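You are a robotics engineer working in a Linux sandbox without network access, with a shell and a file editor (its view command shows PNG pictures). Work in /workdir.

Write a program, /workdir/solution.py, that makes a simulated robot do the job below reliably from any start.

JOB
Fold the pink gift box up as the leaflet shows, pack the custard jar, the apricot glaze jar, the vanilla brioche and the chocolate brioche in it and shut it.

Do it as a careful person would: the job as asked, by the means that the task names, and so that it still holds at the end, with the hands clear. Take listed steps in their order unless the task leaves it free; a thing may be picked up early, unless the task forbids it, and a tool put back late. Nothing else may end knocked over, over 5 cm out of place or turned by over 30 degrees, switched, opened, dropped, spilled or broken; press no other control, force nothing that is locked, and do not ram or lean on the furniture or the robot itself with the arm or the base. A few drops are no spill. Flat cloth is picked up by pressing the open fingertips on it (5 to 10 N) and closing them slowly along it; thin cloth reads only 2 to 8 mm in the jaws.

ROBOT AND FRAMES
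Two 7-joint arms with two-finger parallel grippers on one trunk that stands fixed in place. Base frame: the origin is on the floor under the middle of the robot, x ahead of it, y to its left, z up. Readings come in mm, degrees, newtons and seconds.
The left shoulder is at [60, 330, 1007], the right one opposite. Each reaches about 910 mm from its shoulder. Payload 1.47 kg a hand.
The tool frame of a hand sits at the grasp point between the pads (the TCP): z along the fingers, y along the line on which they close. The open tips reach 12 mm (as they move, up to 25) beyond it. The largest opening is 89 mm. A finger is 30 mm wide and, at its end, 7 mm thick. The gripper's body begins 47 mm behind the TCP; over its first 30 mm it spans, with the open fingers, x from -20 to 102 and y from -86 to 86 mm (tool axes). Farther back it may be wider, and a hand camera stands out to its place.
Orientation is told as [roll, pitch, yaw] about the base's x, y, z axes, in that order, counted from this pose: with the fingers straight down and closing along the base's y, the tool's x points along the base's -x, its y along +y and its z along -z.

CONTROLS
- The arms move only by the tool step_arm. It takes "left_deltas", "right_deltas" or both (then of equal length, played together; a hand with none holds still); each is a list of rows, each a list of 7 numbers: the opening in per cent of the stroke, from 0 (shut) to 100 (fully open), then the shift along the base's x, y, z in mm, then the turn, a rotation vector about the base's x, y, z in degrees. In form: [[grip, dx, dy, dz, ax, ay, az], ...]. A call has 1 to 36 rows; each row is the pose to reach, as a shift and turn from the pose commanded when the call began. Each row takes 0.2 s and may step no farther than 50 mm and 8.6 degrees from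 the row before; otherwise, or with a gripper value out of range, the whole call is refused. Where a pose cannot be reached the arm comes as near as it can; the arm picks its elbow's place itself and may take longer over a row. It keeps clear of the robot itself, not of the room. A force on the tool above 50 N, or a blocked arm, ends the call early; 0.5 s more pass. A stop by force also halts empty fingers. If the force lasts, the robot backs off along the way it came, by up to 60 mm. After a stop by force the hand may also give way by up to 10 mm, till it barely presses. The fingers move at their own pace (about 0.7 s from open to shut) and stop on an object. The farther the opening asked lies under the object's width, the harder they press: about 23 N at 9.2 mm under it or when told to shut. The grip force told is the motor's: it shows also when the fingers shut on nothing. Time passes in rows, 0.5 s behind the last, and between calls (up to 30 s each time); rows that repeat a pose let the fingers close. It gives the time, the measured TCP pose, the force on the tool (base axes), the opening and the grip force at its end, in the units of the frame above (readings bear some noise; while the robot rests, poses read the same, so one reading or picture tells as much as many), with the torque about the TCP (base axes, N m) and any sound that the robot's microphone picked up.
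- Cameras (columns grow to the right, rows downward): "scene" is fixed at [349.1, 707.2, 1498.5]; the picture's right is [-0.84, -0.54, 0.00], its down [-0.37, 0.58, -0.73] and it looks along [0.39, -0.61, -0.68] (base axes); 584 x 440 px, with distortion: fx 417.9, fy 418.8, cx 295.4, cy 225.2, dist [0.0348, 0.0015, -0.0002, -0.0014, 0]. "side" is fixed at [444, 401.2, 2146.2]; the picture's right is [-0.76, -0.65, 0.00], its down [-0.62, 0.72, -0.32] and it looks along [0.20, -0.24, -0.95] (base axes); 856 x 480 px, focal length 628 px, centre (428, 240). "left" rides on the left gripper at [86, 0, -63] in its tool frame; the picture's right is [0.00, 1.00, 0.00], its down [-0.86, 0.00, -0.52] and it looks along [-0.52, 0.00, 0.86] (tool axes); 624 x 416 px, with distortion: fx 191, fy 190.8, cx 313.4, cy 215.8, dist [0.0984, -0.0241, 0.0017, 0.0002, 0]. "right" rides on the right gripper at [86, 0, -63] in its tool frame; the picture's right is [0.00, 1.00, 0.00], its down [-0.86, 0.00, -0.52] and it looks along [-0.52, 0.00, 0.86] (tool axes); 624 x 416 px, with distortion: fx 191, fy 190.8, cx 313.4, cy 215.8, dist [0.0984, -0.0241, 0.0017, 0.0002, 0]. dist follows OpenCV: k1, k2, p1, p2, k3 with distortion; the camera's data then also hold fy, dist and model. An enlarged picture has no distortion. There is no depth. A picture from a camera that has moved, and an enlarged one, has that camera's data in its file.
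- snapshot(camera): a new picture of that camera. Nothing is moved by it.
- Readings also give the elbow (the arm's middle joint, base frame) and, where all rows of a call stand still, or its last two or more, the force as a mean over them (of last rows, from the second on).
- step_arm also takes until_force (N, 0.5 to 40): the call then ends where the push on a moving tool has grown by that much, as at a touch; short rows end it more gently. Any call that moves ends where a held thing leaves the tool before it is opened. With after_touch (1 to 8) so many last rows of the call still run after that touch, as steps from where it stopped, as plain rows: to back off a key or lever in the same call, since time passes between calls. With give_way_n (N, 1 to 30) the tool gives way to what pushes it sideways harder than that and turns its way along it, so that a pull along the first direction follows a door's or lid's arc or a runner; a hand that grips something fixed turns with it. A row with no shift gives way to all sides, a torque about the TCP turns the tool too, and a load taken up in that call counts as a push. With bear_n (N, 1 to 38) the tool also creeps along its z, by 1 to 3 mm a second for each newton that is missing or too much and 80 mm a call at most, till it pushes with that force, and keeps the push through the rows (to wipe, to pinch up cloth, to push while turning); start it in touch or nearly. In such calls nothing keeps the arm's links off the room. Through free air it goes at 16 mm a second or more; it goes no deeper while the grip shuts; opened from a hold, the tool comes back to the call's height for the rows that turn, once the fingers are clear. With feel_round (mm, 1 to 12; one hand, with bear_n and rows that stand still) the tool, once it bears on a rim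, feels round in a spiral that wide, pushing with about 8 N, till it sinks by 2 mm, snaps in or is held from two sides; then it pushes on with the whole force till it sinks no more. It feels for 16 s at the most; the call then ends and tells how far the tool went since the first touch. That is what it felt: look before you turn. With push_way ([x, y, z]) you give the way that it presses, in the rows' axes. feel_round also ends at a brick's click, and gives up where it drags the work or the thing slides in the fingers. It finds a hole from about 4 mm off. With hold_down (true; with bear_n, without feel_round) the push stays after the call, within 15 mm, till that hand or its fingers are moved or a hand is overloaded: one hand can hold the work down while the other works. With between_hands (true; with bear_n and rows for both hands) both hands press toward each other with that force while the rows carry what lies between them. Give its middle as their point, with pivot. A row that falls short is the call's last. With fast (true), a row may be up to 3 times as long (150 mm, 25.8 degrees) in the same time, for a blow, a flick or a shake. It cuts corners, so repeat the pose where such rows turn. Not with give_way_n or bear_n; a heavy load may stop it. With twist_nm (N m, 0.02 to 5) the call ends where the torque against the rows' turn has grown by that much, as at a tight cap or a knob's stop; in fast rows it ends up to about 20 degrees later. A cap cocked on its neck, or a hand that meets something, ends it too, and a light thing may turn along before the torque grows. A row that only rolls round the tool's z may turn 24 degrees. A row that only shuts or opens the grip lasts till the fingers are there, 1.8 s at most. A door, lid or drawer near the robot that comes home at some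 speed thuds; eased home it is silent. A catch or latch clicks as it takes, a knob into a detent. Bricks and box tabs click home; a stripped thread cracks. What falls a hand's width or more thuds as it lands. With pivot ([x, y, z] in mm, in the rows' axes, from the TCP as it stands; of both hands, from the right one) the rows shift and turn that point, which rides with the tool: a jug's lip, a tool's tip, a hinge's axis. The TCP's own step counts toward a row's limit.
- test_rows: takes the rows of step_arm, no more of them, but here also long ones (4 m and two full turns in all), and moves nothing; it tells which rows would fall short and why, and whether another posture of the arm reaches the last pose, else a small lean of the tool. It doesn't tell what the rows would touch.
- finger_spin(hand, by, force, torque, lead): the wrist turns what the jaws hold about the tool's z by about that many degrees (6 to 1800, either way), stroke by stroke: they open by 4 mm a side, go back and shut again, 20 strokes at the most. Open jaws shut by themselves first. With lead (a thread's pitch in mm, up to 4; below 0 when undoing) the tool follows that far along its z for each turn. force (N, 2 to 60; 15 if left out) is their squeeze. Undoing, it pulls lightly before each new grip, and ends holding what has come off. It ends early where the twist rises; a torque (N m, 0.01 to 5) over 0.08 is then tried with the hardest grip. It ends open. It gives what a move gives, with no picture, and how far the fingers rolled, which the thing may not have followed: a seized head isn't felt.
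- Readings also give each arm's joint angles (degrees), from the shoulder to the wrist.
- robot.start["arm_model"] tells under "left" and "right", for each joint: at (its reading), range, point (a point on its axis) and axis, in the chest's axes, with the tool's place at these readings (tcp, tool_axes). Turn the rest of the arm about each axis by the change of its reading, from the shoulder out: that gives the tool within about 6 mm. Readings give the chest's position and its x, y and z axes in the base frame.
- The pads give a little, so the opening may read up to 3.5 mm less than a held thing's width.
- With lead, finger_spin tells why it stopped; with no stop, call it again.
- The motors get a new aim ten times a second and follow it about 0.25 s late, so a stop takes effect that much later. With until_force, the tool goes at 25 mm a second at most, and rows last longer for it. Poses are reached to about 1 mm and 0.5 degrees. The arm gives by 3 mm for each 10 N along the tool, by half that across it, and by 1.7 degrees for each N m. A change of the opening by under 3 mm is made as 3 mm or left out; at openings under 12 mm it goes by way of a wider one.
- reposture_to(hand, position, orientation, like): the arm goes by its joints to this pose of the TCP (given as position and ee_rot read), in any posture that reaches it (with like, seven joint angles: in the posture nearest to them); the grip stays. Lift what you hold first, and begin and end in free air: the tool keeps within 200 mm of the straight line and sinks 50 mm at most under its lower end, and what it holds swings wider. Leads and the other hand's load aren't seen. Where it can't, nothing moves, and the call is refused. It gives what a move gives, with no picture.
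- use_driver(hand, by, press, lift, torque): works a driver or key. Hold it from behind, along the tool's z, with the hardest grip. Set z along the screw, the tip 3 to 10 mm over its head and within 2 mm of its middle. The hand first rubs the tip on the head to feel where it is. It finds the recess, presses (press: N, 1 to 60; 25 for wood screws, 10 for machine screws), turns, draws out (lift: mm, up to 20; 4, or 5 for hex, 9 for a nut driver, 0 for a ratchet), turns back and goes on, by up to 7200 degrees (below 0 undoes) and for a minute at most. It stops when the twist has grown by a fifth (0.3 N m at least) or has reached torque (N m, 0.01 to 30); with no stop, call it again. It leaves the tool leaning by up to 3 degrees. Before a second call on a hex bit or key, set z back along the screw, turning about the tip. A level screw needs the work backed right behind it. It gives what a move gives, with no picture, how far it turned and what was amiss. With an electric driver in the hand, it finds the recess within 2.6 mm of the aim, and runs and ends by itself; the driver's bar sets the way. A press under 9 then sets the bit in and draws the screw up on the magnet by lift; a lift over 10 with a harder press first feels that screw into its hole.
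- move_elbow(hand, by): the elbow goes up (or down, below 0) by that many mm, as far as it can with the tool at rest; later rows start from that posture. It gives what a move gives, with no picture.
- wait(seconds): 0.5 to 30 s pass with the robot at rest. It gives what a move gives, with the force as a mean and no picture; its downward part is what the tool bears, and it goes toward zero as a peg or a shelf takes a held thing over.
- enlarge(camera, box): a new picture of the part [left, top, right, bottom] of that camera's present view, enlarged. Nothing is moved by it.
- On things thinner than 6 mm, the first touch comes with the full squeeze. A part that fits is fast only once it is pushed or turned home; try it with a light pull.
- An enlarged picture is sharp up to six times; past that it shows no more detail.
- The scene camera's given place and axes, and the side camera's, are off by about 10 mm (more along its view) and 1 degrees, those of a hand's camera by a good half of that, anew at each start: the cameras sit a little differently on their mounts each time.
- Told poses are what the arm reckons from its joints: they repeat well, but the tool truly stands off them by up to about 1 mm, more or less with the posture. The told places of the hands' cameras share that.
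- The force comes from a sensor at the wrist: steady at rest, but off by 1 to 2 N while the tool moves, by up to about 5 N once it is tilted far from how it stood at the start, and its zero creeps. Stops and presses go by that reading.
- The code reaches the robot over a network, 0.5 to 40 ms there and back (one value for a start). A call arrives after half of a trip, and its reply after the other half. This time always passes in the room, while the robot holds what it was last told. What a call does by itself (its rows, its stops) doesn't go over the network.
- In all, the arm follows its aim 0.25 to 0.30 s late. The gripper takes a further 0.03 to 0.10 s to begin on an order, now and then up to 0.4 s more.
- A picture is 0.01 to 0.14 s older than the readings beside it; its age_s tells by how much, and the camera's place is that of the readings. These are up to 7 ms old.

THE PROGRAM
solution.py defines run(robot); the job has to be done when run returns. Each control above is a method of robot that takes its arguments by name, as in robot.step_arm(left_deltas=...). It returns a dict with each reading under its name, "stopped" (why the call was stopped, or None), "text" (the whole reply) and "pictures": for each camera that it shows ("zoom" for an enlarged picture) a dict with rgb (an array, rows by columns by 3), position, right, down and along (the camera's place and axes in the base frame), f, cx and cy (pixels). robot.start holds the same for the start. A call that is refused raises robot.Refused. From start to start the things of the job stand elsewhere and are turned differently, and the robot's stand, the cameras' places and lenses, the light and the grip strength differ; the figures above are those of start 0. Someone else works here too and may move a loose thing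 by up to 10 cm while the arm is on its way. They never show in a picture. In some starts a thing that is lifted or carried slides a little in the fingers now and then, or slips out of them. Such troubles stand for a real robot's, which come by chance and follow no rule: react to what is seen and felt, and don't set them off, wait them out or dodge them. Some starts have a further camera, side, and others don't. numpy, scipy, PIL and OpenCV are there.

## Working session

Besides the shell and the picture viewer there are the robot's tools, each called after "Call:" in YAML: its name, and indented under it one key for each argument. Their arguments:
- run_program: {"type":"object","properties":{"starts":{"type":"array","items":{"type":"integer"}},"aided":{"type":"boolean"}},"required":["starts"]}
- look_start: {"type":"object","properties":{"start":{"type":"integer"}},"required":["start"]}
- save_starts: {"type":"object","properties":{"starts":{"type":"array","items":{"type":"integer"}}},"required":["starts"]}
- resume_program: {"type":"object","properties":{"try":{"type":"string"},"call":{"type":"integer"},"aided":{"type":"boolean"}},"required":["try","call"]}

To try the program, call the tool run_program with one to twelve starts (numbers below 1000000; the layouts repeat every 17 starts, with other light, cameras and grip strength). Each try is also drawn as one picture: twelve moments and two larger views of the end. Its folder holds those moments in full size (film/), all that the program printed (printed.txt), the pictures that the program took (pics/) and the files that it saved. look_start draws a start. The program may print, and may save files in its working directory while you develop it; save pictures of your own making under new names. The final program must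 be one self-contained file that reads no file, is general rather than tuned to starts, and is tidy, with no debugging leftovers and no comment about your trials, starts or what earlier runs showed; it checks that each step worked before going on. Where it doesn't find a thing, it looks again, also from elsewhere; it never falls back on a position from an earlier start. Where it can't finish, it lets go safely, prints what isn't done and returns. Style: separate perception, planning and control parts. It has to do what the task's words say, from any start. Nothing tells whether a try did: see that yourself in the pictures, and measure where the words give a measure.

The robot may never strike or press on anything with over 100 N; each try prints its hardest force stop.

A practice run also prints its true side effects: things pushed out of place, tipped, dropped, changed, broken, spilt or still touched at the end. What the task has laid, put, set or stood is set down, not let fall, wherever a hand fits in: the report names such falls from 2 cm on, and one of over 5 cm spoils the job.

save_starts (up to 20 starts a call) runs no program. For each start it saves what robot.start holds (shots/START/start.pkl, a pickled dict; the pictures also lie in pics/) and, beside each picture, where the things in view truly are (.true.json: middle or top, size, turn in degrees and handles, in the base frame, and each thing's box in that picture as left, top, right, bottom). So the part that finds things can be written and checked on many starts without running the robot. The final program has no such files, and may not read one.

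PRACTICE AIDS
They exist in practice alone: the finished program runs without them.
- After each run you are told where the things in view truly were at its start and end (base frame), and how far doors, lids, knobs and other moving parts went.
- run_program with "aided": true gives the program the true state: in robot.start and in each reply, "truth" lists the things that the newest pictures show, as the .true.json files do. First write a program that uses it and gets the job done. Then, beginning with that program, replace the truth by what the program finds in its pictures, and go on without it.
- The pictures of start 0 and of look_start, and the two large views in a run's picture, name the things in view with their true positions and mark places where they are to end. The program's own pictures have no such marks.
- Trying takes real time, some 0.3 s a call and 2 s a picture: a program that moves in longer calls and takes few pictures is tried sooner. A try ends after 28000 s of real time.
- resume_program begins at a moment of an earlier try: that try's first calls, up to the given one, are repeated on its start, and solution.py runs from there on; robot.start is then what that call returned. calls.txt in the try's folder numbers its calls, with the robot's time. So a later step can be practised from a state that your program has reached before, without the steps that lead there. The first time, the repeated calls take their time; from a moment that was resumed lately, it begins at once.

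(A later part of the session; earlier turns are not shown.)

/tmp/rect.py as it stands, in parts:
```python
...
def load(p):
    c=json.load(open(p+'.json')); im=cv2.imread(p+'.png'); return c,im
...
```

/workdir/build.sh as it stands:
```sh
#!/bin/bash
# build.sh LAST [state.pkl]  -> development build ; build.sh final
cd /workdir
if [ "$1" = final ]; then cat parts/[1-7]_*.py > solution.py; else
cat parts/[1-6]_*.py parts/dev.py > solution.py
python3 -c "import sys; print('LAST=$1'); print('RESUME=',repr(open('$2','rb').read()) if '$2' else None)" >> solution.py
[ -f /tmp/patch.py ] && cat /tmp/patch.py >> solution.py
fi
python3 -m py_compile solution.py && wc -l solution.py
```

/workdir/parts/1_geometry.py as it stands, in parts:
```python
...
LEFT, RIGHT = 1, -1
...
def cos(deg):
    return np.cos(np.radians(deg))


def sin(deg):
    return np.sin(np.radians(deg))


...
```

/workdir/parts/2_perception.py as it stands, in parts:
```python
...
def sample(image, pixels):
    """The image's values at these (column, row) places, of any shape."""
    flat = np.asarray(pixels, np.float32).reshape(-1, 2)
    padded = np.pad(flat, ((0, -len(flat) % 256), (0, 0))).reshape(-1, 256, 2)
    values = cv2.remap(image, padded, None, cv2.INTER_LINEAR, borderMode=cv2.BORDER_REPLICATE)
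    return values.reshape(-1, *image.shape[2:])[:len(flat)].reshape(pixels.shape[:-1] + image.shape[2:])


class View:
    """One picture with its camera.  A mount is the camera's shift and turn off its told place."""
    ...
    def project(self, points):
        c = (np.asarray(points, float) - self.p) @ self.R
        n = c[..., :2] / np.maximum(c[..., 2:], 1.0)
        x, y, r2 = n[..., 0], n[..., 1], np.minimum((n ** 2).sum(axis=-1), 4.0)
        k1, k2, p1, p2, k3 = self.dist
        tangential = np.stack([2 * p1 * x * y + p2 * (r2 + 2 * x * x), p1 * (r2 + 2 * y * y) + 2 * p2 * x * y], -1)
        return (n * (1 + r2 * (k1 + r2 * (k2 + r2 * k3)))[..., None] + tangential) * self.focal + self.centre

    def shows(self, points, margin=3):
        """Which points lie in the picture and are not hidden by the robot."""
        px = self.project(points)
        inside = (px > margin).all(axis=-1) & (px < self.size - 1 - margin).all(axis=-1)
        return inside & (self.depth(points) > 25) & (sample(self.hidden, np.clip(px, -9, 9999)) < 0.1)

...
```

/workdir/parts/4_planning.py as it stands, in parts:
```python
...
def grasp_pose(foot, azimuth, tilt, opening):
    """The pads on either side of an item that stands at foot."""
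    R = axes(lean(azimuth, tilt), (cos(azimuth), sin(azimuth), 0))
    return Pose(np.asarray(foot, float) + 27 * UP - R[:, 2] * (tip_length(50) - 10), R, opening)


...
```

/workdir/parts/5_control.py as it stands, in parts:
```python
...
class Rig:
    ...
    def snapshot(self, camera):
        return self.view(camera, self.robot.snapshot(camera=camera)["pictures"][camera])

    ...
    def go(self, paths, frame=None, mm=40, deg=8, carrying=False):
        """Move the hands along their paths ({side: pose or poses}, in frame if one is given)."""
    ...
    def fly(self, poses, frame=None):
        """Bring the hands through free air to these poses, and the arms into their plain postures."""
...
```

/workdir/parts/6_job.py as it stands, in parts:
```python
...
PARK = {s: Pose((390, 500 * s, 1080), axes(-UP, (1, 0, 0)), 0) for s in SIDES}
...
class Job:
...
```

Call:
run_program:
  starts: [1,12]
  aided: true

```text
start 1: the program ran to its end; ended at 328 s after 140 calls; force stops 0; side effects: none; picture: runs/052_start1/film.png
truly, at the start (base frame, mm): pink gift box middle [588.0, 241.0, 741.0], turned -142.0 degrees; custard jar middle [520.0, -201.0, 774.0], turned -140.0 degrees; pink gift box inside top [591.0, 238.0, 743.0], turned -142.0 degrees; apricot glaze jar middle [647.0, -213.0, 774.0], turned -140.0 degrees; vanilla brioche middle [589.0, -144.0, 774.0], turned 40.0 degrees; chocolate brioche middle [577.0, -271.0, 774.0], turned 40.0 degrees; pink gift box right wall top middle [447.0, 132.0, 741.0], turned to 0.0 degrees (shut 90.0, open 0.0); pink gift box right outer wall middle [478.0, 156.0, 741.0], turned to 0.0 degrees (shut 90.0, open 0.0); pink gift box right inner wall middle [417.0, 109.0, 741.0], turned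 to 0.0 degrees (shut 90.0, open 0.0); pink gift box right front ear middle [427.0, 240.0, 741.0], turned to -0.0 degrees (shut 90.0, open 0.0); pink gift box right back ear middle [546.0, 84.0, 741.0], turned to 0.0 degrees (shut 90.0, open 0.0); pink gift box front wall middle [528.0, 319.0, 741.0], turned to 0.0 degrees (shut 90.0, open 0.0); pink gift box back wall middle [649.0, 162.0, 741.0], turned to -0.0 degrees (shut 90.0, open 0.0); pink gift box right lid wing middle [615.0, 11.0, 741.0], turned to 0.0 degrees (shut 90.0, open 0.0); small serving board middle [583.0, -207.0, 746.0], turned -140.0 degrees; pink gift box lid middle [709.0, 84.0, 741.0], turned to 0.0 degrees (shut 90.0, open 0.0)
truly, at the end (base frame, mm): pink gift box middle [497.0, 201.0, 741.0], turned -90.0 degrees; custard jar middle [520.0, -201.0, 774.0], turned -140.0 degrees; pink gift box inside top [501.0, 201.0, 743.0], turned -90.0 degrees; apricot glaze jar middle [647.0, -213.0, 774.0], turned -140.0 degrees; vanilla brioche middle [589.0, -144.0, 774.0], turned 40.0 degrees; chocolate brioche middle [577.0, -271.0, 774.0], turned 40.0 degrees; pink gift box left lid wing middle [588.0, 319.0, 873.0], turned to 8.7 degrees (shut 90.0, open 0.0); pink gift box tuck flap middle [613.0, 201.0, 963.0], turned to -0.0 degrees (shut 90.0, open 0.0); pink gift box right lid wing middle [592.0, 82.0, 872.0], turned to -1.4 degrees (shut 90.0, open 0.0); pink gift box right front ear middle [425.0, 72.0, 775.0], turned to -1.4 degrees (shut 90.0, open 0.0); pink gift box left front ear middle [454.0, 305.0, 781.0], turned to 81.2 degrees (shut 90.0, open 0.0); pink gift box lid middle [592.0, 201.0, 872.0], turned to -0.4 degrees (shut 90.0, open 0.0); pink gift box front wall middle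 [426.0, 201.0, 776.0], turned to 78.0 degrees (shut 90.0, open 0.0); pink gift box left back ear middle [565.0, 329.0, 776.0], turned to 9.0 degrees (shut 90.0, open 0.0); pink gift box right outer wall middle [497.0, 62.0, 742.0], turned to 0.5 degrees (shut 90.0, open 0.0); pink gift box left outer wall middle [497.0, 340.0, 742.0], turned to 0.2 degrees (shut 90.0, open 0.0)
truly, parts that move: pink gift box right wall top turns from 90 (shut) to 0 (open) degrees: 0 at the start, 0 to 0.8 on the way, 0.8 at the end; pink gift box right outer wall turns from 90 (shut) to 0 (open) degrees: 0 at the start, 0 to 2.2 on the way, 0.5 at the end; pink gift box right inner wall turns from 90 (shut) to 0 (open) degrees: 0 at the start, 0 to 0.1 on the way, 0.1 at the end; pink gift box right front ear turns from 90 (shut) to 0 (open) degrees: -0 at the start, -1.4 to 2.3 on the way, -1.4 at the end; pink gift box right back ear turns from 90 (shut) to 0 (open) degrees: 0 at the start, -1.4 to 0 on the way, -1.4 at the end; pink gift box front wall turns from 90 (shut) to 0 (open) degrees: 0 at the start, -4.8 to 131.2 on the way, 78 at the end; pink gift box back wall turns from 90 (shut) to 0 (open) degrees: -0 at the start, -1 to 138.6 on the way, 77.1 at the end; pink gift box right lid wing turns from 90 (shut) to 0 (open) degrees: 0 at the start, -3.3 to 0 on the way, -1.4 at the end
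  see #28 box 588.4,239.7,-52.5 ag0.98/716 err(-0.6,-1.3,0.5)
survey #28 box 588.4,239.7,-52.5 ag0.98/716 err(-0.6,-1.3,0.5)
   z 739.9 edge 411.9 yaw -0.1 [ 593. -219.] [('l', [-0.6, -0.1, -2.4, 0.1, 0.4, 0.3]), ('r', [1.1, -3.6, 9.3, -0.1, 0.4, 0.1]), ('s', [3.6, 7.5, 33.6, 0.2, 0.1, 0.0])]
== 1 done: finding the blank and the board #28 t=41
  see #32 box 588.2,239.6,-52.5 ag0.90/315 err(-0.8,-1.4,0.5)
  see #42 box 503.2,176.1,-10.5 ag0.98/779 err(0.2,-0.9,-0.5)
  see #46 box 503.2,176.5,-10.5 ag0.89/348 err(0.2,-0.5,-0.5)
  see #54 box 486.0,160.1,0.4 ag0.98/769 err(0.0,-0.9,0.4)
  see #58 box 486.0,159.9,0.4 ag0.88/368 err(-0.0,-1.1,0.4)
  see #66 box 486.3,157.0,2.0 ag0.98/769 err(0.3,-1.0,-0.0)
  see #91 box 486.2,156.3,1.5 ag0.98/682 err(0.2,-1.7,-0.5) back=79 lid=0/1 Lbe=-1/-1 Lw=9/9 Rbe=-1
== 2 done: folding the back wall #91 t=179
  see #110 box 496.0,155.5,6.3 ag0.97/615 err(-0.0,-1.5,0.3) front=78/78 back=78 lid=0/1
== 3 done: folding the front wall #110 t=250
  see #121 box 497.1,205.5,0.2 ag0.88/424 err(1.1,-2.5,0.2) back=76/76 lid=0/1 Lfe=0/0 Lbe=-1
  see #141 box 497.8,199.4,0.0 ag0.97/663 err(0.8,-1.6,0.0) front=79/78 back=77 lid=-1/-0 Lfe=84/81 Lbe=9/9
TROUBLE folding the left ears a left ear does not stay in line [1325, 1123]

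start 12: the program ran to its end; ended at 455 s after 189 calls; force stops 0; side effects: giftbox right front ear is still touched; giftbox right back ear is still touched; giftbox left side is still touched; giftbox left inner is still touched; picture: runs/052_start12/film.png
truly, at the start (base frame, mm): pink gift box middle [475.0, 268.0, 741.0], turned -102.0 degrees; custard jar middle [445.0, -73.0, 774.0], turned 171.0 degrees; pink gift box inside top [479.0, 267.0, 743.0], turned -102.0 degrees; apricot glaze jar middle [520.0, -175.0, 774.0], turned 171.0 degrees; vanilla brioche middle [534.0, -86.0, 774.0], turned -9.0 degrees; chocolate brioche middle [431.0, -162.0, 774.0], turned -9.0 degrees; small serving board middle [483.0, -124.0, 746.0], turned 171.0 degrees; pink gift box right front ear middle [352.0, 163.0, 741.0], turned to -0.0 degrees (shut 90.0, open 0.0); pink gift box front wall middle [378.0, 289.0, 741.0], turned to 0.0 degrees (shut 90.0, open 0.0); pink gift box right outer wall middle [446.0, 132.0, 741.0], turned to 0.0 degrees (shut 90.0, open 0.0); pink gift box right inner wall middle [430.0, 57.0, 741.0], turned to 0.0 degrees (shut 90.0, open 0.0); pink gift box right wall top middle [438.0, 94.0, 741.0], turned to 0.0 degrees (shut 90.0, open 0.0); pink gift box right back ear middle [544.0, 122.0, 741.0], turned to 0.0 degrees (shut 90.0, open 0.0); pink gift box back wall middle [572.0, 247.0, 741.0], turned to -0.0 degrees (shut 90.0, open 0.0); pink gift box left front ear middle [406.0, 415.0, 741.0], turned to -0.0 degrees (shut 90.0, open 0.0); pink gift box left outer wall middle [504.0, 404.0, 741.0], turned to 0.0 degrees (shut 90.0, open 0.0)
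truly, at the end (base frame, mm): pink gift box middle [474.0, 245.0, 741.0], turned -90.0 degrees; custard jar middle [445.0, -73.0, 774.0], turned 171.0 degrees; pink gift box inside top [478.0, 245.0, 743.0], turned -90.0 degrees; apricot glaze jar middle [520.0, -175.0, 774.0], turned 171.0 degrees; vanilla brioche middle [534.0, -86.0, 774.0], turned -9.0 degrees; chocolate brioche middle [431.0, -162.0, 774.0], turned -9.0 degrees; pink gift box left wall top middle [474.0, 345.0, 814.0], turned to 68.7 degrees (shut 90.0, open 0.0); pink gift box left inner wall middle [474.0, 316.0, 792.0], turned to 61.9 degrees (shut 90.0, open 0.0); pink gift box right front ear middle [439.0, 146.0, 777.0], turned to 91.2 degrees (shut 90.0, open 0.0); pink gift box left outer wall middle [474.0, 349.0, 777.0], turned to 90.0 degrees (shut 90.0, open 0.0); pink gift box right back ear middle [516.0, 146.0, 780.0], turned to 91.1 degrees (shut 90.0, open 0.0); pink gift box left front ear middle [437.0, 345.0, 777.0], turned to 89.6 degrees (shut 90.0, open 0.0); pink gift box right outer wall middle [475.0, 106.0, 742.0], turned to 0.6 degrees (shut 90.0, open 0.0); pink gift box left back ear middle [514.0, 344.0, 780.0], turned to 93.3 degrees (shut 90.0, open 0.0); pink gift box right wall top middle [476.0, 67.0, 742.0], turned to 0.2 degrees (shut 90.0, open 0.0); pink gift box left lid wing middle [534.0, 343.0, 878.0], turned to 77.5 degrees (shut 90.0, open 0.0)
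truly, parts that move: pink gift box right front ear turns from 90 (shut) to 0 (open) degrees: -0 at the start, -0.3 to 141.5 on the way, 91.2 at the end; pink gift box front wall turns from 90 (shut) to 0 (open) degrees: 0 at the start, -4.8 to 134.3 on the way, 87.8 at the end; pink gift box right outer wall turns from 90 (shut) to 0 (open) degrees: 0 at the start, 0 to 14 on the way, 0.6 at the end; pink gift box right inner wall turns from 90 (shut) to 0 (open) degrees: 0 at the start, 0 to 0.1 on the way, 0.1 at the end; pink gift box right wall top turns from 90 (shut) to 0 (open) degrees: 0 at the start, 0 to 0.2 on the way, 0.2 at the end; pink gift box right back ear turns from 90 (shut) to 0 (open) degrees: 0 at the start, -1.2 to 141.9 on the way, 91.1 at the end; pink gift box back wall turns from 90 (shut) to 0 (open) degrees: -0 at the start, -1 to 137.6 on the way, 81.1 at the end; pink gift box left front ear turns from 90 (shut) to 0 (open) degrees: -0 at the start, -0.6 to 139.8 on the way, 89.6 at the end
  see #27 box 475.4,266.7,-12.4 ag0.97/729 err(0.4,-1.3,-0.4)
survey #27 box 475.4,266.7,-12.4 ag0.97/729 err(0.4,-1.3,-0.4)
   z 739.6 edge 311.4 yaw -0.3 [ 480. -128.] [('l', [-0.5, -1.7, 4.8, -0.7, 0.2, 0.0]), ('r', [-0.7, -3.2, 6.0, -0.3, 0.1, 0.2]), ('s', [0.1, 11.0, 32.7, 0.2, 1.0, 0.1])]
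== 1 done: finding the blank and the board #27 t=40
  see #31 box 476.1,265.9,-12.2 ag0.91/288 err(1.1,-2.1,-0.2)
  see #40 box 399.0,255.9,-2.3 ag0.98/721 err(1.0,-1.1,-0.3)
  see #44 box 399.6,255.1,-2.1 ag0.87/310 err(1.6,-1.9,-0.1)
  see #52 box 387.3,248.5,0.4 ag0.97/714 err(1.3,-1.5,-0.6)
  see #77 box 386.5,247.8,0.0 ag0.97/635 err(0.5,-1.2,0.0) back=79 lid=-0/1 Lbe=-2/-1 Lw=9/9 Rbe=-1
== 2 done: folding the back wall #77 t=161
  see #81 box 386.9,247.3,0.2 ag0.91/252 err(0.9,-1.7,0.2)
  see #90 box 389.5,249.9,-0.4 ag0.98/629 err(1.5,-1.1,-0.4)
  see #109 box 394.2,248.5,1.3 ag0.98/570 err(1.2,-1.5,0.3) front=80/80 back=78 lid=-1/1
== 3 done: folding the front wall #109 t=254
  see #120 box 473.8,245.3,-0.1 ag0.94/417 err(1.8,-1.7,-0.1) back=75/74 lid=-1/1 Lfe=0/-1 Lbe=-2
  see #139 box 472.3,243.7,-0.1 ag0.87/635 err(1.3,-2.3,-0.1) front=81/80 back=73 lid=-1/-0 Lfe=84/82 Lbe=84/83 (Lw=9/46)
== 4 done: folding the left ears #139 t=330
  see #151 box 473.3,243.7,-0.4 ag0.86/294 err(1.3,-2.3,-0.4) back=73/73 lid=-1/-0 (Lw=9/46) Rfe=-0/-0 Rbe=-1
  see #171 box 475.1,245.1,-0.1 ag0.88/698 err(1.1,-1.9,-0.1) front=81/80 back=73 lid=-2/-0 (Lw=9/46) Rfe=82/84 Rbe=85/84
== 5 done: folding the right ears #171 t=417
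   #190 step left hand out of reach, approached as far as the arm can: row 29 (row 29: the arm would meet the other arm; short by 2.0 mm and 3.0 degrees)
TROUBLE folding the left wall a pose is out of reach line [1376, 1357]
```

```bash
cd /workdir; sed -n 20,68p src/geo.py; sed -n 120,142p runs/052_start1/calls.txt | tr '\n' ';'; ls runs/052_start1/film
```

```text
        Q=rot(np.cross([d[0],d[1],0],[0,0,1]),a.get(n,0)); H=np.array([h[0],h[1],1.5]); R,t=T[par]
        T[n]=(R@Q,R@(H-Q@H)+t)
    return T
def on(a,n,u,v,z=0):
    R,t=frames(a)[n]; return R@np.array([u,v,z],float)+t
def poly_dist(P,q):
    P=np.array(P,float); A=P; B=np.roll(P,-1,0); e=B-A
    w=q[:,None,:]-A; t=np.clip((w*e).sum(-1)/(e*e).sum(-1),0,1); d=np.linalg.norm(w-t[...,None]*e,axis=-1).min(1)
    c=e[:,0]*w[...,1]-e[:,1]*w[...,0]; ins=(c>=0).all(1)|(c<=0).all(1)
    return np.where(ins,0,d)
def panel_dist(a,pts):
    out={}
    for n,(R,t) in frames(a).items():
        q=(pts-t)@R; out[n]=np.hypot(poly_dist(PAN[n][3],q[:,:2]),q[:,2]-1.5)-1.5
    return out
def slab(lo,hi,step=5):
    g=[np.linspace(a,b,max(2,int(np.ceil((b-a)/step))+1)) for a,b in zip(lo,hi)]; P=np.stack(np.meshgrid(*g,indexing='ij'),-1).reshape(-1,3)
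    return P[((P==np.array(lo))|(P==np.array(hi))).any(1)]
def ring(z0,z1,f,step=7):
    return np.vstack([f(z) for z in np.arange(z0,z1-1e-6,-step)])
_cache={}
def hand_parts(w):
    w=round(w)
    if w in _cache: return _cache[w]
    T=tip_len(w); h=w/2; f=[]; k=[]
    for s in (1,-1):
        F=np.vstack([slab([-15.5,h,T-38],[15.5,h+6,T],3),slab([-8,h+6,T-40],[8,h+11,T-5],3)]); f.append(F*[1,s,1])
        def bar(a,b,r,x): return np.vstack([slab([-x,p[0]-r,p[1]-r],[x,p[0]+r,p[1]+r],6) for p in np.linspace(a,b,7)])
        K=np.vstack([bar((h+11,T-46),(h+26,T-61),5,13),bar((h+11,T-46),(20,-76),5,14),bar((h+26,T-61),(max(h+36,50),-72-(89-w)*0.15),5,8)]); k.append(K*[1,s,1])
    an=np.radians(np.arange(0,360,9)); 
    def body(z):
        t=(-47-z)/103; a=20+19*t; b=52-10*max(0,t-0.6)/0.4; e=0.5+0.5*t
        return np.column_stack([a*np.sign(np.cos(an))*abs(np.cos(an))**e,b*np.sign(np.sin(an))*abs(np.sin(an))**e,np.full(len(an),z)])
    B=np.vstack([ring(-47,-150,body),slab([-18,-48,-48],[18,48,-47]),ring(-150,-290,lambda z:np.column_stack([44*np.cos(an),44*np.sin(an),np.full(len(an),z)]),10),slab([-54,-17,-112],[-28,17,-74])])
    C=np.vstack([slab([72,-15,-88],[108,15,-54])]+[slab(p-6,p+6,12) for p in np.linspace(np.array([85.,0,-78]),np.array([30.,0,-115]),8)])
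    _cache[w]={'f+':f[0],'f-':f[1],'link':np.vstack(k),'body':B,'cam':C}; return _cache[w]
ID=(np.array([0,0,0.0]),np.eye(3))
def clear(q,a,lim=12):
    "q: pose in box frame (built with fr=ID). lists near pairs"
    out=[]
    for part,P in hand_parts(q.w).items():
        X=P@q.R.T+q.p
        for n,d in panel_dist(a,X).items():
            if d.min()<lim: out.append(f"{part}/{n}:{d.min():.0f}")
        if X[:,2].min()<lim-3 and part[0]!='f': out.append(f"{part}/table:{X[:,2].min():.0f}")
    return " ".join(out)
def cloud(q): return np.vstack(list(hand_parts(q.w).values()))@q.R.T+q.p
def hands_gap(a,b): return cKDTree(cloud(a)).query(cloud(b))[0].min()
AM=pickle.load(open('/workdir/shots/0/start.pkl','rb'))['arm_model']
120 267.9 s enlarge;121 272.5 s step_arm;122 272.6 s test_rows;123 274.1 s step_arm;124 279.4 s step_arm;125 289.9 s wait;126 294.1 s step_arm;127 296.2 s step_arm;128 296.2 s test_rows;129 297.9 s step_arm;130 303.7 s step_arm;131 314.2 s wait;132 318.4 s step_arm;133 319.6 s step_arm;134 321.1 s step_arm;135 322.5 s step_arm;136 326.4 s step_arm;137 327.8 s reposture_to;138 327.8 s snapshot;139 327.8 s snapshot;140 327.8 s enlarge;00_0s.png
01_12s.png
02_34s.png
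03_55s.png
04_75s.png
05_91s.png
06_103s.png
07_123s.png
08_175s.png
09_209s.png
10_273s.png
11_328s.png
```

```bash
cd /workdir; cat > /tmp/patch.py <<'E'
def run(robot):
    job=Job(robot); rig=job.rig
    T={}
    for cam in ("scene","side","right"):
        try: T.update({t["name"]:t for t in robot.snapshot(camera=cam)["truth"]})
        except Exception: pass
    items={n:t["centre"] for n,t in T.items() if ("jar" in n or "brioche" in n) and "goal" not in n}
    c=np.mean(list(items.values()),axis=0); out=[]
    rig.go({LEFT:PARK[LEFT]},mm=45)
    def shot(p,tag):
        rig.fly({RIGHT:p}); r=robot.snapshot(camera="right"); out.append((tag,r["pictures"]["right"],r["truth"]))
    az=np.degrees(np.arctan2(c[1]+330,c[0]-60))
    for dy in (-60,60):
        shot(grasp_pose((c[0],c[1]+dy,752+170),az,30,88),"over")
    for n,p in list(items.items()):
        shot(grasp_pose((p[0],p[1],752+70),az,40 if "jar" in n else 25,80),n)
    pickle.dump((items,out),open("shots.pkl","wb"))
E
./build.sh 7
```

```text
1474 solution.py
```

Call:
run_program:
  starts: [6,19,45,28]
  aided: true

```text
start 6: the program ran to its end; ended at 28 s after 22 calls; force stops 0; side effects: none; picture: runs/053_start6/film.png
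truly, at the start (base frame, mm): pink gift box middle [511.0, 21.0, 741.0], turned -59.0 degrees; custard jar middle [476.0, -360.0, 774.0], turned 6.0 degrees; pink gift box inside top [514.0, 23.0, 743.0], turned -59.0 degrees; apricot glaze jar middle [377.0, -280.0, 774.0], turned 6.0 degrees; vanilla brioche middle [386.0, -369.0, 774.0], turned -174.0 degrees; chocolate brioche middle [467.0, -270.0, 774.0], turned -174.0 degrees; small serving board middle [426.0, -320.0, 746.0], turned 6.0 degrees; pink gift box left front ear middle [361.0, 82.0, 741.0], turned to -0.0 degrees (shut 90.0, open 0.0); pink gift box front wall middle [426.0, -30.0, 741.0], turned to 0.0 degrees (shut 90.0, open 0.0); pink gift box left outer wall middle [440.0, 141.0, 741.0], turned to 0.0 degrees (shut 90.0, open 0.0); pink gift box left wall top middle [420.0, 174.0, 741.0], turned to 0.0 degrees (shut 90.0, open 0.0); pink gift box left inner wall middle [400.0, 207.0, 741.0], turned to 0.0 degrees (shut 90.0, open 0.0); pink gift box right front ear middle [493.0, -140.0, 741.0], turned to -0.0 degrees (shut 90.0, open 0.0); pink gift box left back ear middle [529.0, 182.0, 741.0], turned to 0.0 degrees (shut 90.0, open 0.0); pink gift box back wall middle [597.0, 72.0, 741.0], turned to -0.0 degrees (shut 90.0, open 0.0); pink gift box right outer wall middle [582.0, -98.0, 741.0], turned to 0.0 degrees (shut 90.0, open 0.0)
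truly, at the end (base frame, mm): pink gift box middle [511.0, 21.0, 741.0], turned -59.0 degrees; custard jar middle [476.0, -360.0, 774.0], turned 6.0 degrees; pink gift box inside top [514.0, 23.0, 743.0], turned -59.0 degrees; apricot glaze jar middle [377.0, -280.0, 774.0], turned 6.0 degrees; vanilla brioche middle [386.0, -369.0, 774.0], turned -174.0 degrees; chocolate brioche middle [467.0, -270.0, 774.0], turned -174.0 degrees; small serving board middle [426.0, -320.0, 746.0], turned 6.0 degrees; pink gift box right front ear middle [493.0, -140.0, 741.0], turned to -0.0 degrees (shut 90.0, open 0.0); pink gift box right inner wall middle [622.0, -164.0, 741.0], turned to 0.0 degrees (shut 90.0, open 0.0); pink gift box right wall top middle [602.0, -132.0, 741.0], turned to 0.0 degrees (shut 90.0, open 0.0); pink gift box right outer wall middle [582.0, -98.0, 741.0], turned to 0.0 degrees (shut 90.0, open 0.0); pink gift box front wall middle [426.0, -30.0, 741.0], turned to 0.0 degrees (shut 90.0, open 0.0); pink gift box right back ear middle [661.0, -39.0, 741.0], turned to 0.0 degrees (shut 90.0, open 0.0); pink gift box left front ear middle [361.0, 82.0, 741.0], turned to -0.0 degrees (shut 90.0, open 0.0); pink gift box back wall middle [597.0, 72.0, 741.0], turned to -0.0 degrees (shut 90.0, open 0.0); pink gift box right lid wing middle [742.0, 21.0, 741.0], turned to 0.0 degrees (shut 90.0, open 0.0)
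truly, parts that move: pink gift box left front ear turns from 90 (shut) to 0 (open) degrees: -0 at the start, -0 to -0 on the way, -0 at the end; pink gift box front wall turns from 90 (shut) to 0 (open) degrees: 0 at the start, 0 to 0 on the way, 0 at the end; pink gift box left outer wall turns from 90 (shut) to 0 (open) degrees: 0 at the start, 0 to 0 on the way, 0 at the end; pink gift box left wall top turns from 90 (shut) to 0 (open) degrees: 0 at the start, 0 to 0 on the way, 0 at the end; pink gift box left inner wall turns from 90 (shut) to 0 (open) degrees: 0 at the start, 0 to 0 on the way, 0 at the end; pink gift box right front ear turns from 90 (shut) to 0 (open) degrees: -0 at the start, -0 to -0 on the way, -0 at the end; pink gift box left back ear turns from 90 (shut) to 0 (open) degrees: 0 at the start, 0 to 0 on the way, 0 at the end; pink gift box back wall turns from 90 (shut) to 0 (open) degrees: -0 at the start, -0 to -0 on the way, -0 at the end

start 19: the program ran to its end; ended at 28 s after 22 calls; force stops 0; side effects: none; picture: runs/053_start19/film.png
truly, at the start (base frame, mm): pink gift box middle [510.0, 241.0, 741.0], turned -106.0 degrees; custard jar middle [641.0, -63.0, 774.0], turned 93.0 degrees; pink gift box inside top [514.0, 240.0, 743.0], turned -106.0 degrees; apricot glaze jar middle [556.0, -158.0, 774.0], turned 93.0 degrees; vanilla brioche middle [646.0, -153.0, 774.0], turned -87.0 degrees; chocolate brioche middle [551.0, -69.0, 774.0], turned -87.0 degrees; pink gift box right front ear middle [380.0, 144.0, 741.0], turned to -0.0 degrees (shut 90.0, open 0.0); small serving board middle [598.0, -111.0, 746.0], turned 93.0 degrees; pink gift box front wall middle [415.0, 269.0, 741.0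], turned to 0.0 degrees (shut 90.0, open 0.0); pink gift box right outer wall middle [472.0, 107.0, 741.0], turned to 0.0 degrees (shut 90.0, open 0.0); pink gift box right wall top middle [461.0, 70.0, 741.0], turned to 0.0 degrees (shut 90.0, open 0.0); pink gift box right inner wall middle [451.0, 33.0, 741.0], turned to 0.0 degrees (shut 90.0, open 0.0); pink gift box right back ear middle [569.0, 90.0, 741.0], turned to 0.0 degrees (shut 90.0, open 0.0); pink gift box back wall middle [606.0, 213.0, 741.0], turned to -0.0 degrees (shut 90.0, open 0.0); pink gift box left front ear middle [452.0, 392.0, 741.0], turned to -0.0 degrees (shut 90.0, open 0.0); pink gift box left outer wall middle [549.0, 375.0, 741.0], turned to 0.0 degrees (shut 90.0, open 0.0)
truly, at the end (base frame, mm): pink gift box middle [510.0, 241.0, 741.0], turned -106.0 degrees; custard jar middle [641.0, -63.0, 774.0], turned 93.0 degrees; pink gift box inside top [514.0, 240.0, 743.0], turned -106.0 degrees; apricot glaze jar middle [556.0, -158.0, 774.0], turned 93.0 degrees; vanilla brioche middle [646.0, -153.0, 774.0], turned -87.0 degrees; chocolate brioche middle [551.0, -69.0, 774.0], turned -87.0 degrees; small serving board middle [598.0, -111.0, 746.0], turned 93.0 degrees; pink gift box right inner wall middle [451.0, 33.0, 741.0], turned to 0.0 degrees (shut 90.0, open 0.0); pink gift box right back ear middle [569.0, 90.0, 741.0], turned to 0.0 degrees (shut 90.0, open 0.0); pink gift box right wall top middle [461.0, 70.0, 741.0], turned to 0.0 degrees (shut 90.0, open 0.0); pink gift box right lid wing middle [668.0, 72.0, 741.0], turned to 0.0 degrees (shut 90.0, open 0.0); pink gift box right outer wall middle [472.0, 107.0, 741.0], turned to 0.0 degrees (shut 90.0,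 open 0.0); pink gift box right front ear middle [380.0, 144.0, 741.0], turned to -0.0 degrees (shut 90.0, open 0.0); pink gift box back wall middle [606.0, 213.0, 741.0], turned to -0.0 degrees (shut 90.0, open 0.0); pink gift box lid middle [700.0, 186.0, 741.0], turned to -0.0 degrees (shut 90.0, open 0.0); pink gift box tuck flap middle [791.0, 160.0, 741.0], turned to -0.0 degrees (shut 90.0, open 0.0)
truly, parts that move: pink gift box right front ear turns from 90 (shut) to 0 (open) degrees: -0 at the start, -0 to -0 on the way, -0 at the end; pink gift box front wall turns from 90 (shut) to 0 (open) degrees: 0 at the start, 0 to 0 on the way, 0 at the end; pink gift box right outer wall turns from 90 (shut) to 0 (open) degrees: 0 at the start, 0 to 0 on the way, 0 at the end; pink gift box right wall top turns from 90 (shut) to 0 (open) degrees: 0 at the start, 0 to 0 on the way, 0 at the end; pink gift box right inner wall turns from 90 (shut) to 0 (open) degrees: 0 at the start, 0 to 0 on the way, 0 at the end; pink gift box right back ear turns from 90 (shut) to 0 (open) degrees: 0 at the start, 0 to 0 on the way, 0 at the end; pink gift box back wall turns from 90 (shut) to 0 (open) degrees: -0 at the start, -0 to -0 on the way, -0 at the end; pink gift box left front ear turns from 90 (shut) to 0 (open) degrees: -0 at the start, -0 to -0 on the way, -0 at the end

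start 45: the program ran to its end; ended at 23 s after 20 calls; force stops 0; side effects: none; picture: runs/053_start45/film.png
truly, at the start (base frame, mm): pink gift box middle [550.0, 340.0, 741.0], turned -107.0 degrees; custard jar middle [769.0, -93.0, 774.0], turned 61.0 degrees; pink gift box inside top [554.0, 339.0, 743.0], turned -107.0 degrees; apricot glaze jar middle [647.0, -128.0, 774.0], turned 61.0 degrees; vanilla brioche middle [725.0, -172.0, 774.0], turned -119.0 degrees; chocolate brioche middle [691.0, -50.0, 774.0], turned -119.0 degrees; small serving board middle [708.0, -111.0, 746.0], turned 61.0 degrees; pink gift box right front ear middle [418.0, 246.0, 741.0], turned to -0.0 degrees (shut 90.0, open 0.0); pink gift box right outer wall middle [509.0, 207.0, 741.0], turned to 0.0 degrees (shut 90.0, open 0.0); pink gift box right wall top middle [497.0, 170.0, 741.0], turned to 0.0 degrees (shut 90.0, open 0.0); pink gift box front wall middle [455.0, 370.0, 741.0], turned to 0.0 degrees (shut 90.0, open 0.0); pink gift box right inner wall middle [486.0, 134.0, 741.0], turned to 0.0 degrees (shut 90.0, open 0.0); pink gift box right back ear middle [605.0, 188.0, 741.0], turned to 0.0 degrees (shut 90.0, open 0.0); pink gift box back wall middle [645.0, 310.0, 741.0], turned to -0.0 degrees (shut 90.0, open 0.0); pink gift box left front ear middle [495.0, 492.0, 741.0], turned to -0.0 degrees (shut 90.0, open 0.0); pink gift box left outer wall middle [592.0, 473.0, 741.0], turned to 0.0 degrees (shut 90.0, open 0.0)
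truly, at the end (base frame, mm): pink gift box middle [550.0, 340.0, 741.0], turned -107.0 degrees; custard jar middle [769.0, -93.0, 774.0], turned 61.0 degrees; pink gift box inside top [554.0, 339.0, 743.0], turned -107.0 degrees; apricot glaze jar middle [647.0, -128.0, 774.0], turned 61.0 degrees; vanilla brioche middle [725.0, -172.0, 774.0], turned -119.0 degrees; chocolate brioche middle [691.0, -50.0, 774.0], turned -119.0 degrees; small serving board middle [708.0, -111.0, 746.0], turned 61.0 degrees; pink gift box right lid wing middle [704.0, 167.0, 741.0], turned to 0.0 degrees (shut 90.0, open 0.0); pink gift box right back ear middle [605.0, 188.0, 741.0], turned to 0.0 degrees (shut 90.0, open 0.0); pink gift box right inner wall middle [486.0, 134.0, 741.0], turned to 0.0 degrees (shut 90.0, open 0.0); pink gift box right wall top middle [497.0, 170.0, 741.0], turned to 0.0 degrees (shut 90.0, open 0.0); pink gift box right outer wall middle [509.0, 207.0, 741.0], turned to 0.0 degrees (shut 90.0, open 0.0); pink gift box left front ear middle [495.0, 492.0, 741.0], turned to -0.0 degrees (shut 90.0, open 0.0); pink gift box tuck flap middle [829.0, 253.0, 741.0], turned to -0.0 degrees (shut 90.0, open 0.0); pink gift box lid middle [739.0, 281.0, 741.0], turned to -0.0 degrees (shut 90.0, open 0.0); pink gift box front wall middle [455.0, 370.0, 741.0], turned to 0.0 degrees (shut 90.0, open 0.0)
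truly, parts that move: pink gift box right front ear turns from 90 (shut) to 0 (open) degrees: -0 at the start, -0 to -0 on the way, -0 at the end; pink gift box right outer wall turns from 90 (shut) to 0 (open) degrees: 0 at the start, 0 to 0 on the way, 0 at the end; pink gift box right wall top turns from 90 (shut) to 0 (open) degrees: 0 at the start, 0 to 0 on the way, 0 at the end; pink gift box front wall turns from 90 (shut) to 0 (open) degrees: 0 at the start, 0 to 0 on the way, 0 at the end; pink gift box right inner wall turns from 90 (shut) to 0 (open) degrees: 0 at the start, 0 to 0 on the way, 0 at the end; pink gift box right back ear turns from 90 (shut) to 0 (open) degrees: 0 at the start, 0 to 0 on the way, 0 at the end; pink gift box back wall turns from 90 (shut) to 0 (open) degrees: -0 at the start, -0 to -0 on the way, -0 at the end; pink gift box left front ear turns from 90 (shut) to 0 (open) degrees: -0 at the start, -0 to -0 on the way, -0 at the end

start 28: the program crashed; ended at 3 s after 4 calls; force stops 0; side effects: none; picture: runs/053_start28/film.png
truly, at the start (base frame, mm): pink gift box middle [550.0, 340.0, 741.0], turned -107.0 degrees; custard jar middle [769.0, -93.0, 774.0], turned 61.0 degrees; pink gift box inside top [554.0, 339.0, 743.0], turned -107.0 degrees; apricot glaze jar middle [647.0, -128.0, 774.0], turned 61.0 degrees; vanilla brioche middle [725.0, -172.0, 774.0], turned -119.0 degrees; chocolate brioche middle [691.0, -50.0, 774.0], turned -119.0 degrees; pink gift box front wall middle [455.0, 370.0, 741.0], turned to 0.0 degrees (shut 90.0, open 0.0); pink gift box right front ear middle [418.0, 246.0, 741.0], turned to -0.0 degrees (shut 90.0, open 0.0); pink gift box right outer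 wall middle [509.0, 207.0, 741.0], turned to 0.0 degrees (shut 90.0, open 0.0); small serving board middle [708.0, -111.0, 746.0], turned 61.0 degrees; pink gift box back wall middle [645.0, 310.0, 741.0], turned to -0.0 degrees (shut 90.0, open 0.0); pink gift box left front ear middle [495.0, 492.0, 741.0], turned to -0.0 degrees (shut 90.0, open 0.0); pink gift box right wall top middle [497.0, 170.0, 741.0], turned to 0.0 degrees (shut 90.0, open 0.0); pink gift box left outer wall middle [592.0, 473.0, 741.0], turned to 0.0 degrees (shut 90.0, open 0.0); pink gift box right back ear middle [605.0, 188.0, 741.0], turned to 0.0 degrees (shut 90.0, open 0.0); pink gift box right inner wall middle [486.0, 134.0, 741.0], turned to 0.0 degrees (shut 90.0, open 0.0)
truly, at the end (base frame, mm): pink gift box middle [550.0, 340.0, 741.0], turned -107.0 degrees; custard jar middle [769.0, -93.0, 774.0], turned 61.0 degrees; pink gift box inside top [554.0, 339.0, 743.0], turned -107.0 degrees; apricot glaze jar middle [647.0, -128.0, 774.0], turned 61.0 degrees; vanilla brioche middle [725.0, -172.0, 774.0], turned -119.0 degrees; chocolate brioche middle [691.0, -50.0, 774.0], turned -119.0 degrees; pink gift box front wall middle [455.0, 370.0, 741.0], turned to 0.0 degrees (shut 90.0, open 0.0); small serving board middle [708.0, -111.0, 746.0], turned 61.0 degrees; pink gift box left front ear middle [495.0, 492.0, 741.0], turned to -0.0 degrees (shut 90.0, open 0.0); pink gift box right front ear middle [418.0, 246.0, 741.0], turned to -0.0 degrees (shut 90.0, open 0.0); pink gift box left outer wall middle [592.0, 473.0, 741.0], turned to 0.0 degrees (shut 90.0, open 0.0); pink gift box right outer wall middle [509.0, 207.0, 741.0], turned to 0.0 degrees (shut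 90.0, open 0.0); pink gift box left wall top middle [603.0, 510.0, 741.0], turned to 0.0 degrees (shut 90.0, open 0.0); pink gift box back wall middle [645.0, 310.0, 741.0], turned to -0.0 degrees (shut 90.0, open 0.0); pink gift box right wall top middle [497.0, 170.0, 741.0], turned to 0.0 degrees (shut 90.0, open 0.0); pink gift box left inner wall middle [615.0, 546.0, 741.0], turned to 0.0 degrees (shut 90.0, open 0.0)
truly, parts that move: pink gift box front wall turns from 90 (shut) to 0 (open) degrees: 0 at the start, 0 to 0 on the way, 0 at the end; pink gift box right front ear turns from 90 (shut) to 0 (open) degrees: -0 at the start, -0 to -0 on the way, -0 at the end; pink gift box right outer wall turns from 90 (shut) to 0 (open) degrees: 0 at the start, 0 to 0 on the way, 0 at the end; pink gift box back wall turns from 90 (shut) to 0 (open) degrees: -0 at the start, -0 to -0 on the way, -0 at the end; pink gift box left front ear turns from 90 (shut) to 0 (open) degrees: -0 at the start, -0 to -0 on the way, -0 at the end; pink gift box right wall top turns from 90 (shut) to 0 (open) degrees: 0 at the start, 0 to 0 on the way, 0 at the end; pink gift box left outer wall turns from 90 (shut) to 0 (open) degrees: 0 at the start, 0 to 0 on the way, 0 at the end; pink gift box right back ear turns from 90 (shut) to 0 (open) degrees: 0 at the start, 0 to 0 on the way, 0 at the end
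Traceback (most recent call last):
  File "solution.py", line 1466, in run
    rig.go({LEFT:PARK[LEFT]},mm=45)
    ~~~~~~^^^^^^^^^^^^^^^^^^^^^^^^^
  File "solution.py", line 1034, in go
    raise trouble_of(reply)
<run_path>.OutOfReach: a pose is out of reach
```

```bash
cd /workdir; python3 - <<'E'
import pickle,numpy as np,cv2
rows=[]
for s in (6,19,45):
    items,out=pickle.load(open(f'runs/053_start{s}/shots.pkl','rb'))
    rows.append(np.hstack([cv2.resize(np.asarray(out[i][1]['rgb'])[40:360,150:480],None,fx=1.25,fy=1.25) for i in (0,2,3,5)]))
cv2.imwrite('view/s.png',np.vstack(rows)[...,::-1]); print([ (t['name'],t['size']) for t in out[0][2] if 'gift' not in t['name']])
E
```

```text
[('custard jar', [45.0, 45.0, 44.0]), ('apricot glaze jar', [45.0, 45.0, 44.0]), ('vanilla brioche', [54.0, 54.0, 44.0]), ('chocolate brioche', [54.0, 54.0, 44.0]), ('small serving board', [180.0, 180.0, 12.0])]
```

View /workdir/view/s.png

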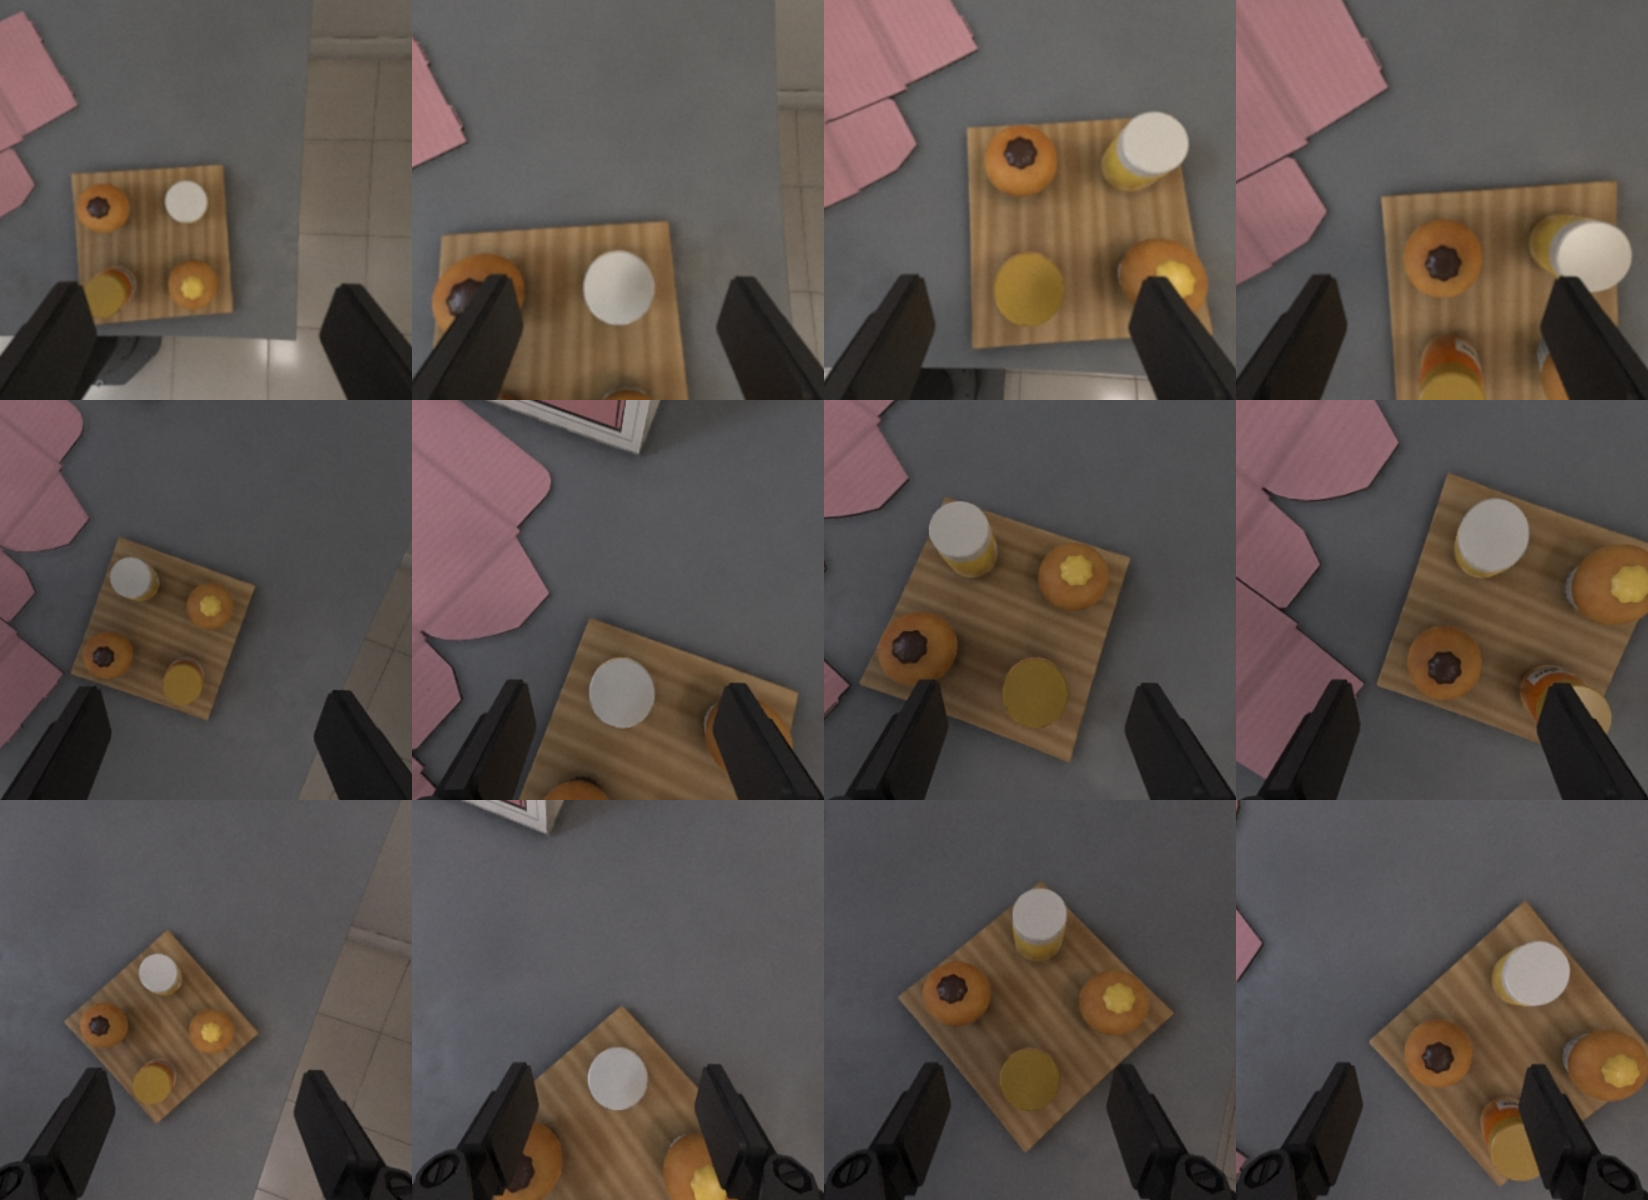

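```bash
cd /workdir; cat > /tmp/t2.py <<'E'
import pickle,numpy as np,cv2,sys,glob,json
exec(''.join(open(f).read() for f in sorted(glob.glob('/workdir/parts/[1-4]_*.py'))))
def feats(v):
    L=np.log(v.smooth+4); f=np.stack([L[...,0]-L[...,1],L[...,1]-L[...,2],L[...,1]],-1)
    g=(abs(f[...,0])<0.08)&(abs(f[...,1])<0.15)&(v.hidden<0.1)&(v.light>120)
    return f-np.median(f[g],axis=0),np.median(f[g],axis=0)
def ring(p,r0,r1,z):
    return np.array([(p[0]+r*cos(a),p[1]+r*sin(a),z) for r in np.linspace(r0,r1,4) for a in range(0,360,20)])
for s in (6,19,45):
    items,out=pickle.load(open(f'/workdir/runs/053_start{s}/shots.pkl','rb')); c=np.mean(list(items.values()),0)
    for tag,pic,_ in (out[0],out[3],out[4]):
        v=View("right",pic); f,g=feats(v); o=f"{s} {np.round(g,2)}"
        P={"white":ring(items["custard jar"],3,17,796),"gold":ring(items["apricot glaze jar"],3,17,796),"crust":ring(items["vanilla brioche"],15,21,780),"yel":ring(items["vanilla brioche"],0,5,793),"dark":ring(items["chocolate brioche"],0,5,793),"wood":ring(c,5,30,752)}
        for n,p in P.items():
            p=p[v.shows(p)]
            if len(p)>20: x=sample(f,v.project(p)); o+=f" {n}"+"(%.2f %.2f %.2f)"%tuple(np.median(x,0))+("±(%.2f %.2f %.2f)"%tuple(x.std(0)) if n in("wood","crust") else "")
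        print(o)
E
python3 /tmp/t2.py
```

```text
6 [0.03 0.04 4.58] white(0.02 0.03 0.58) gold(0.20 0.70 0.08) crust(0.36 0.67 0.00)±(0.08 0.06 0.20) yel(0.17 0.70 0.48) dark(0.25 0.14 -0.57) wood(0.21 0.33 -0.03)±(0.01 0.02 0.08)
6 [0.02 0.03 4.64] white(0.03 0.05 0.61) gold(0.23 0.76 0.12) crust(0.37 0.65 -0.11)±(0.08 0.09 0.27) dark(0.26 0.12 -0.64) wood(0.23 0.36 0.07)±(0.01 0.02 0.07)
6 [0.03 0.04 4.69] white(0.03 0.04 0.57) gold(0.19 0.56 0.11) crust(0.35 0.64 -0.01)±(0.07 0.07 0.14) yel(0.16 0.72 0.43) dark(0.33 0.25 -0.72) wood(0.22 0.34 0.04)±(0.02 0.02 0.09)
19 [ 0.02 -0.    4.38] white(0.02 0.04 0.45) gold(0.24 0.77 0.17) crust(0.36 0.65 0.02)±(0.04 0.07 0.11) yel(0.17 0.71 0.47) wood(0.24 0.37 -0.06)±(0.02 0.02 0.08)
19 [ 0.01 -0.01  4.41] white(0.03 0.05 0.54) gold(0.24 0.79 0.03) crust(0.37 0.63 0.04)±(0.07 0.08 0.15) yel(0.18 0.74 0.51) wood(0.24 0.38 -0.04)±(0.02 0.02 0.09)
19 [ 0.01 -0.02  4.36] white(0.02 0.04 0.43) gold(0.24 0.78 0.15) crust(0.35 0.67 -0.06)±(0.07 0.09 0.23) yel(0.18 0.68 0.42) wood(0.24 0.37 -0.09)±(0.02 0.02 0.08)
45 [ 0.03 -0.02  4.53] white(0.02 0.04 0.52) gold(0.24 0.76 0.13) crust(0.37 0.64 0.04)±(0.02 0.06 0.06) yel(0.18 0.73 0.52) dark(0.15 0.00 -0.39) wood(0.25 0.38 -0.08)±(0.03 0.05 0.13)
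45 [ 0.02 -0.03  4.38] white(0.03 0.06 0.59) gold(0.23 0.80 0.03) crust(0.38 0.68 0.05)±(0.04 0.07 0.07) yel(0.19 0.79 0.50) dark(0.20 0.03 -0.59) wood(0.26 0.41 -0.06)±(0.03 0.03 0.11)
45 [ 0.02 -0.02  4.52] white(0.03 0.05 0.53) crust(0.36 0.65 -0.02)±(0.02 0.07 0.09) yel(0.17 0.74 0.43) dark(0.11 0.01 -0.14) wood(0.24 0.38 -0.18)±(0.03 0.05 0.15)
```

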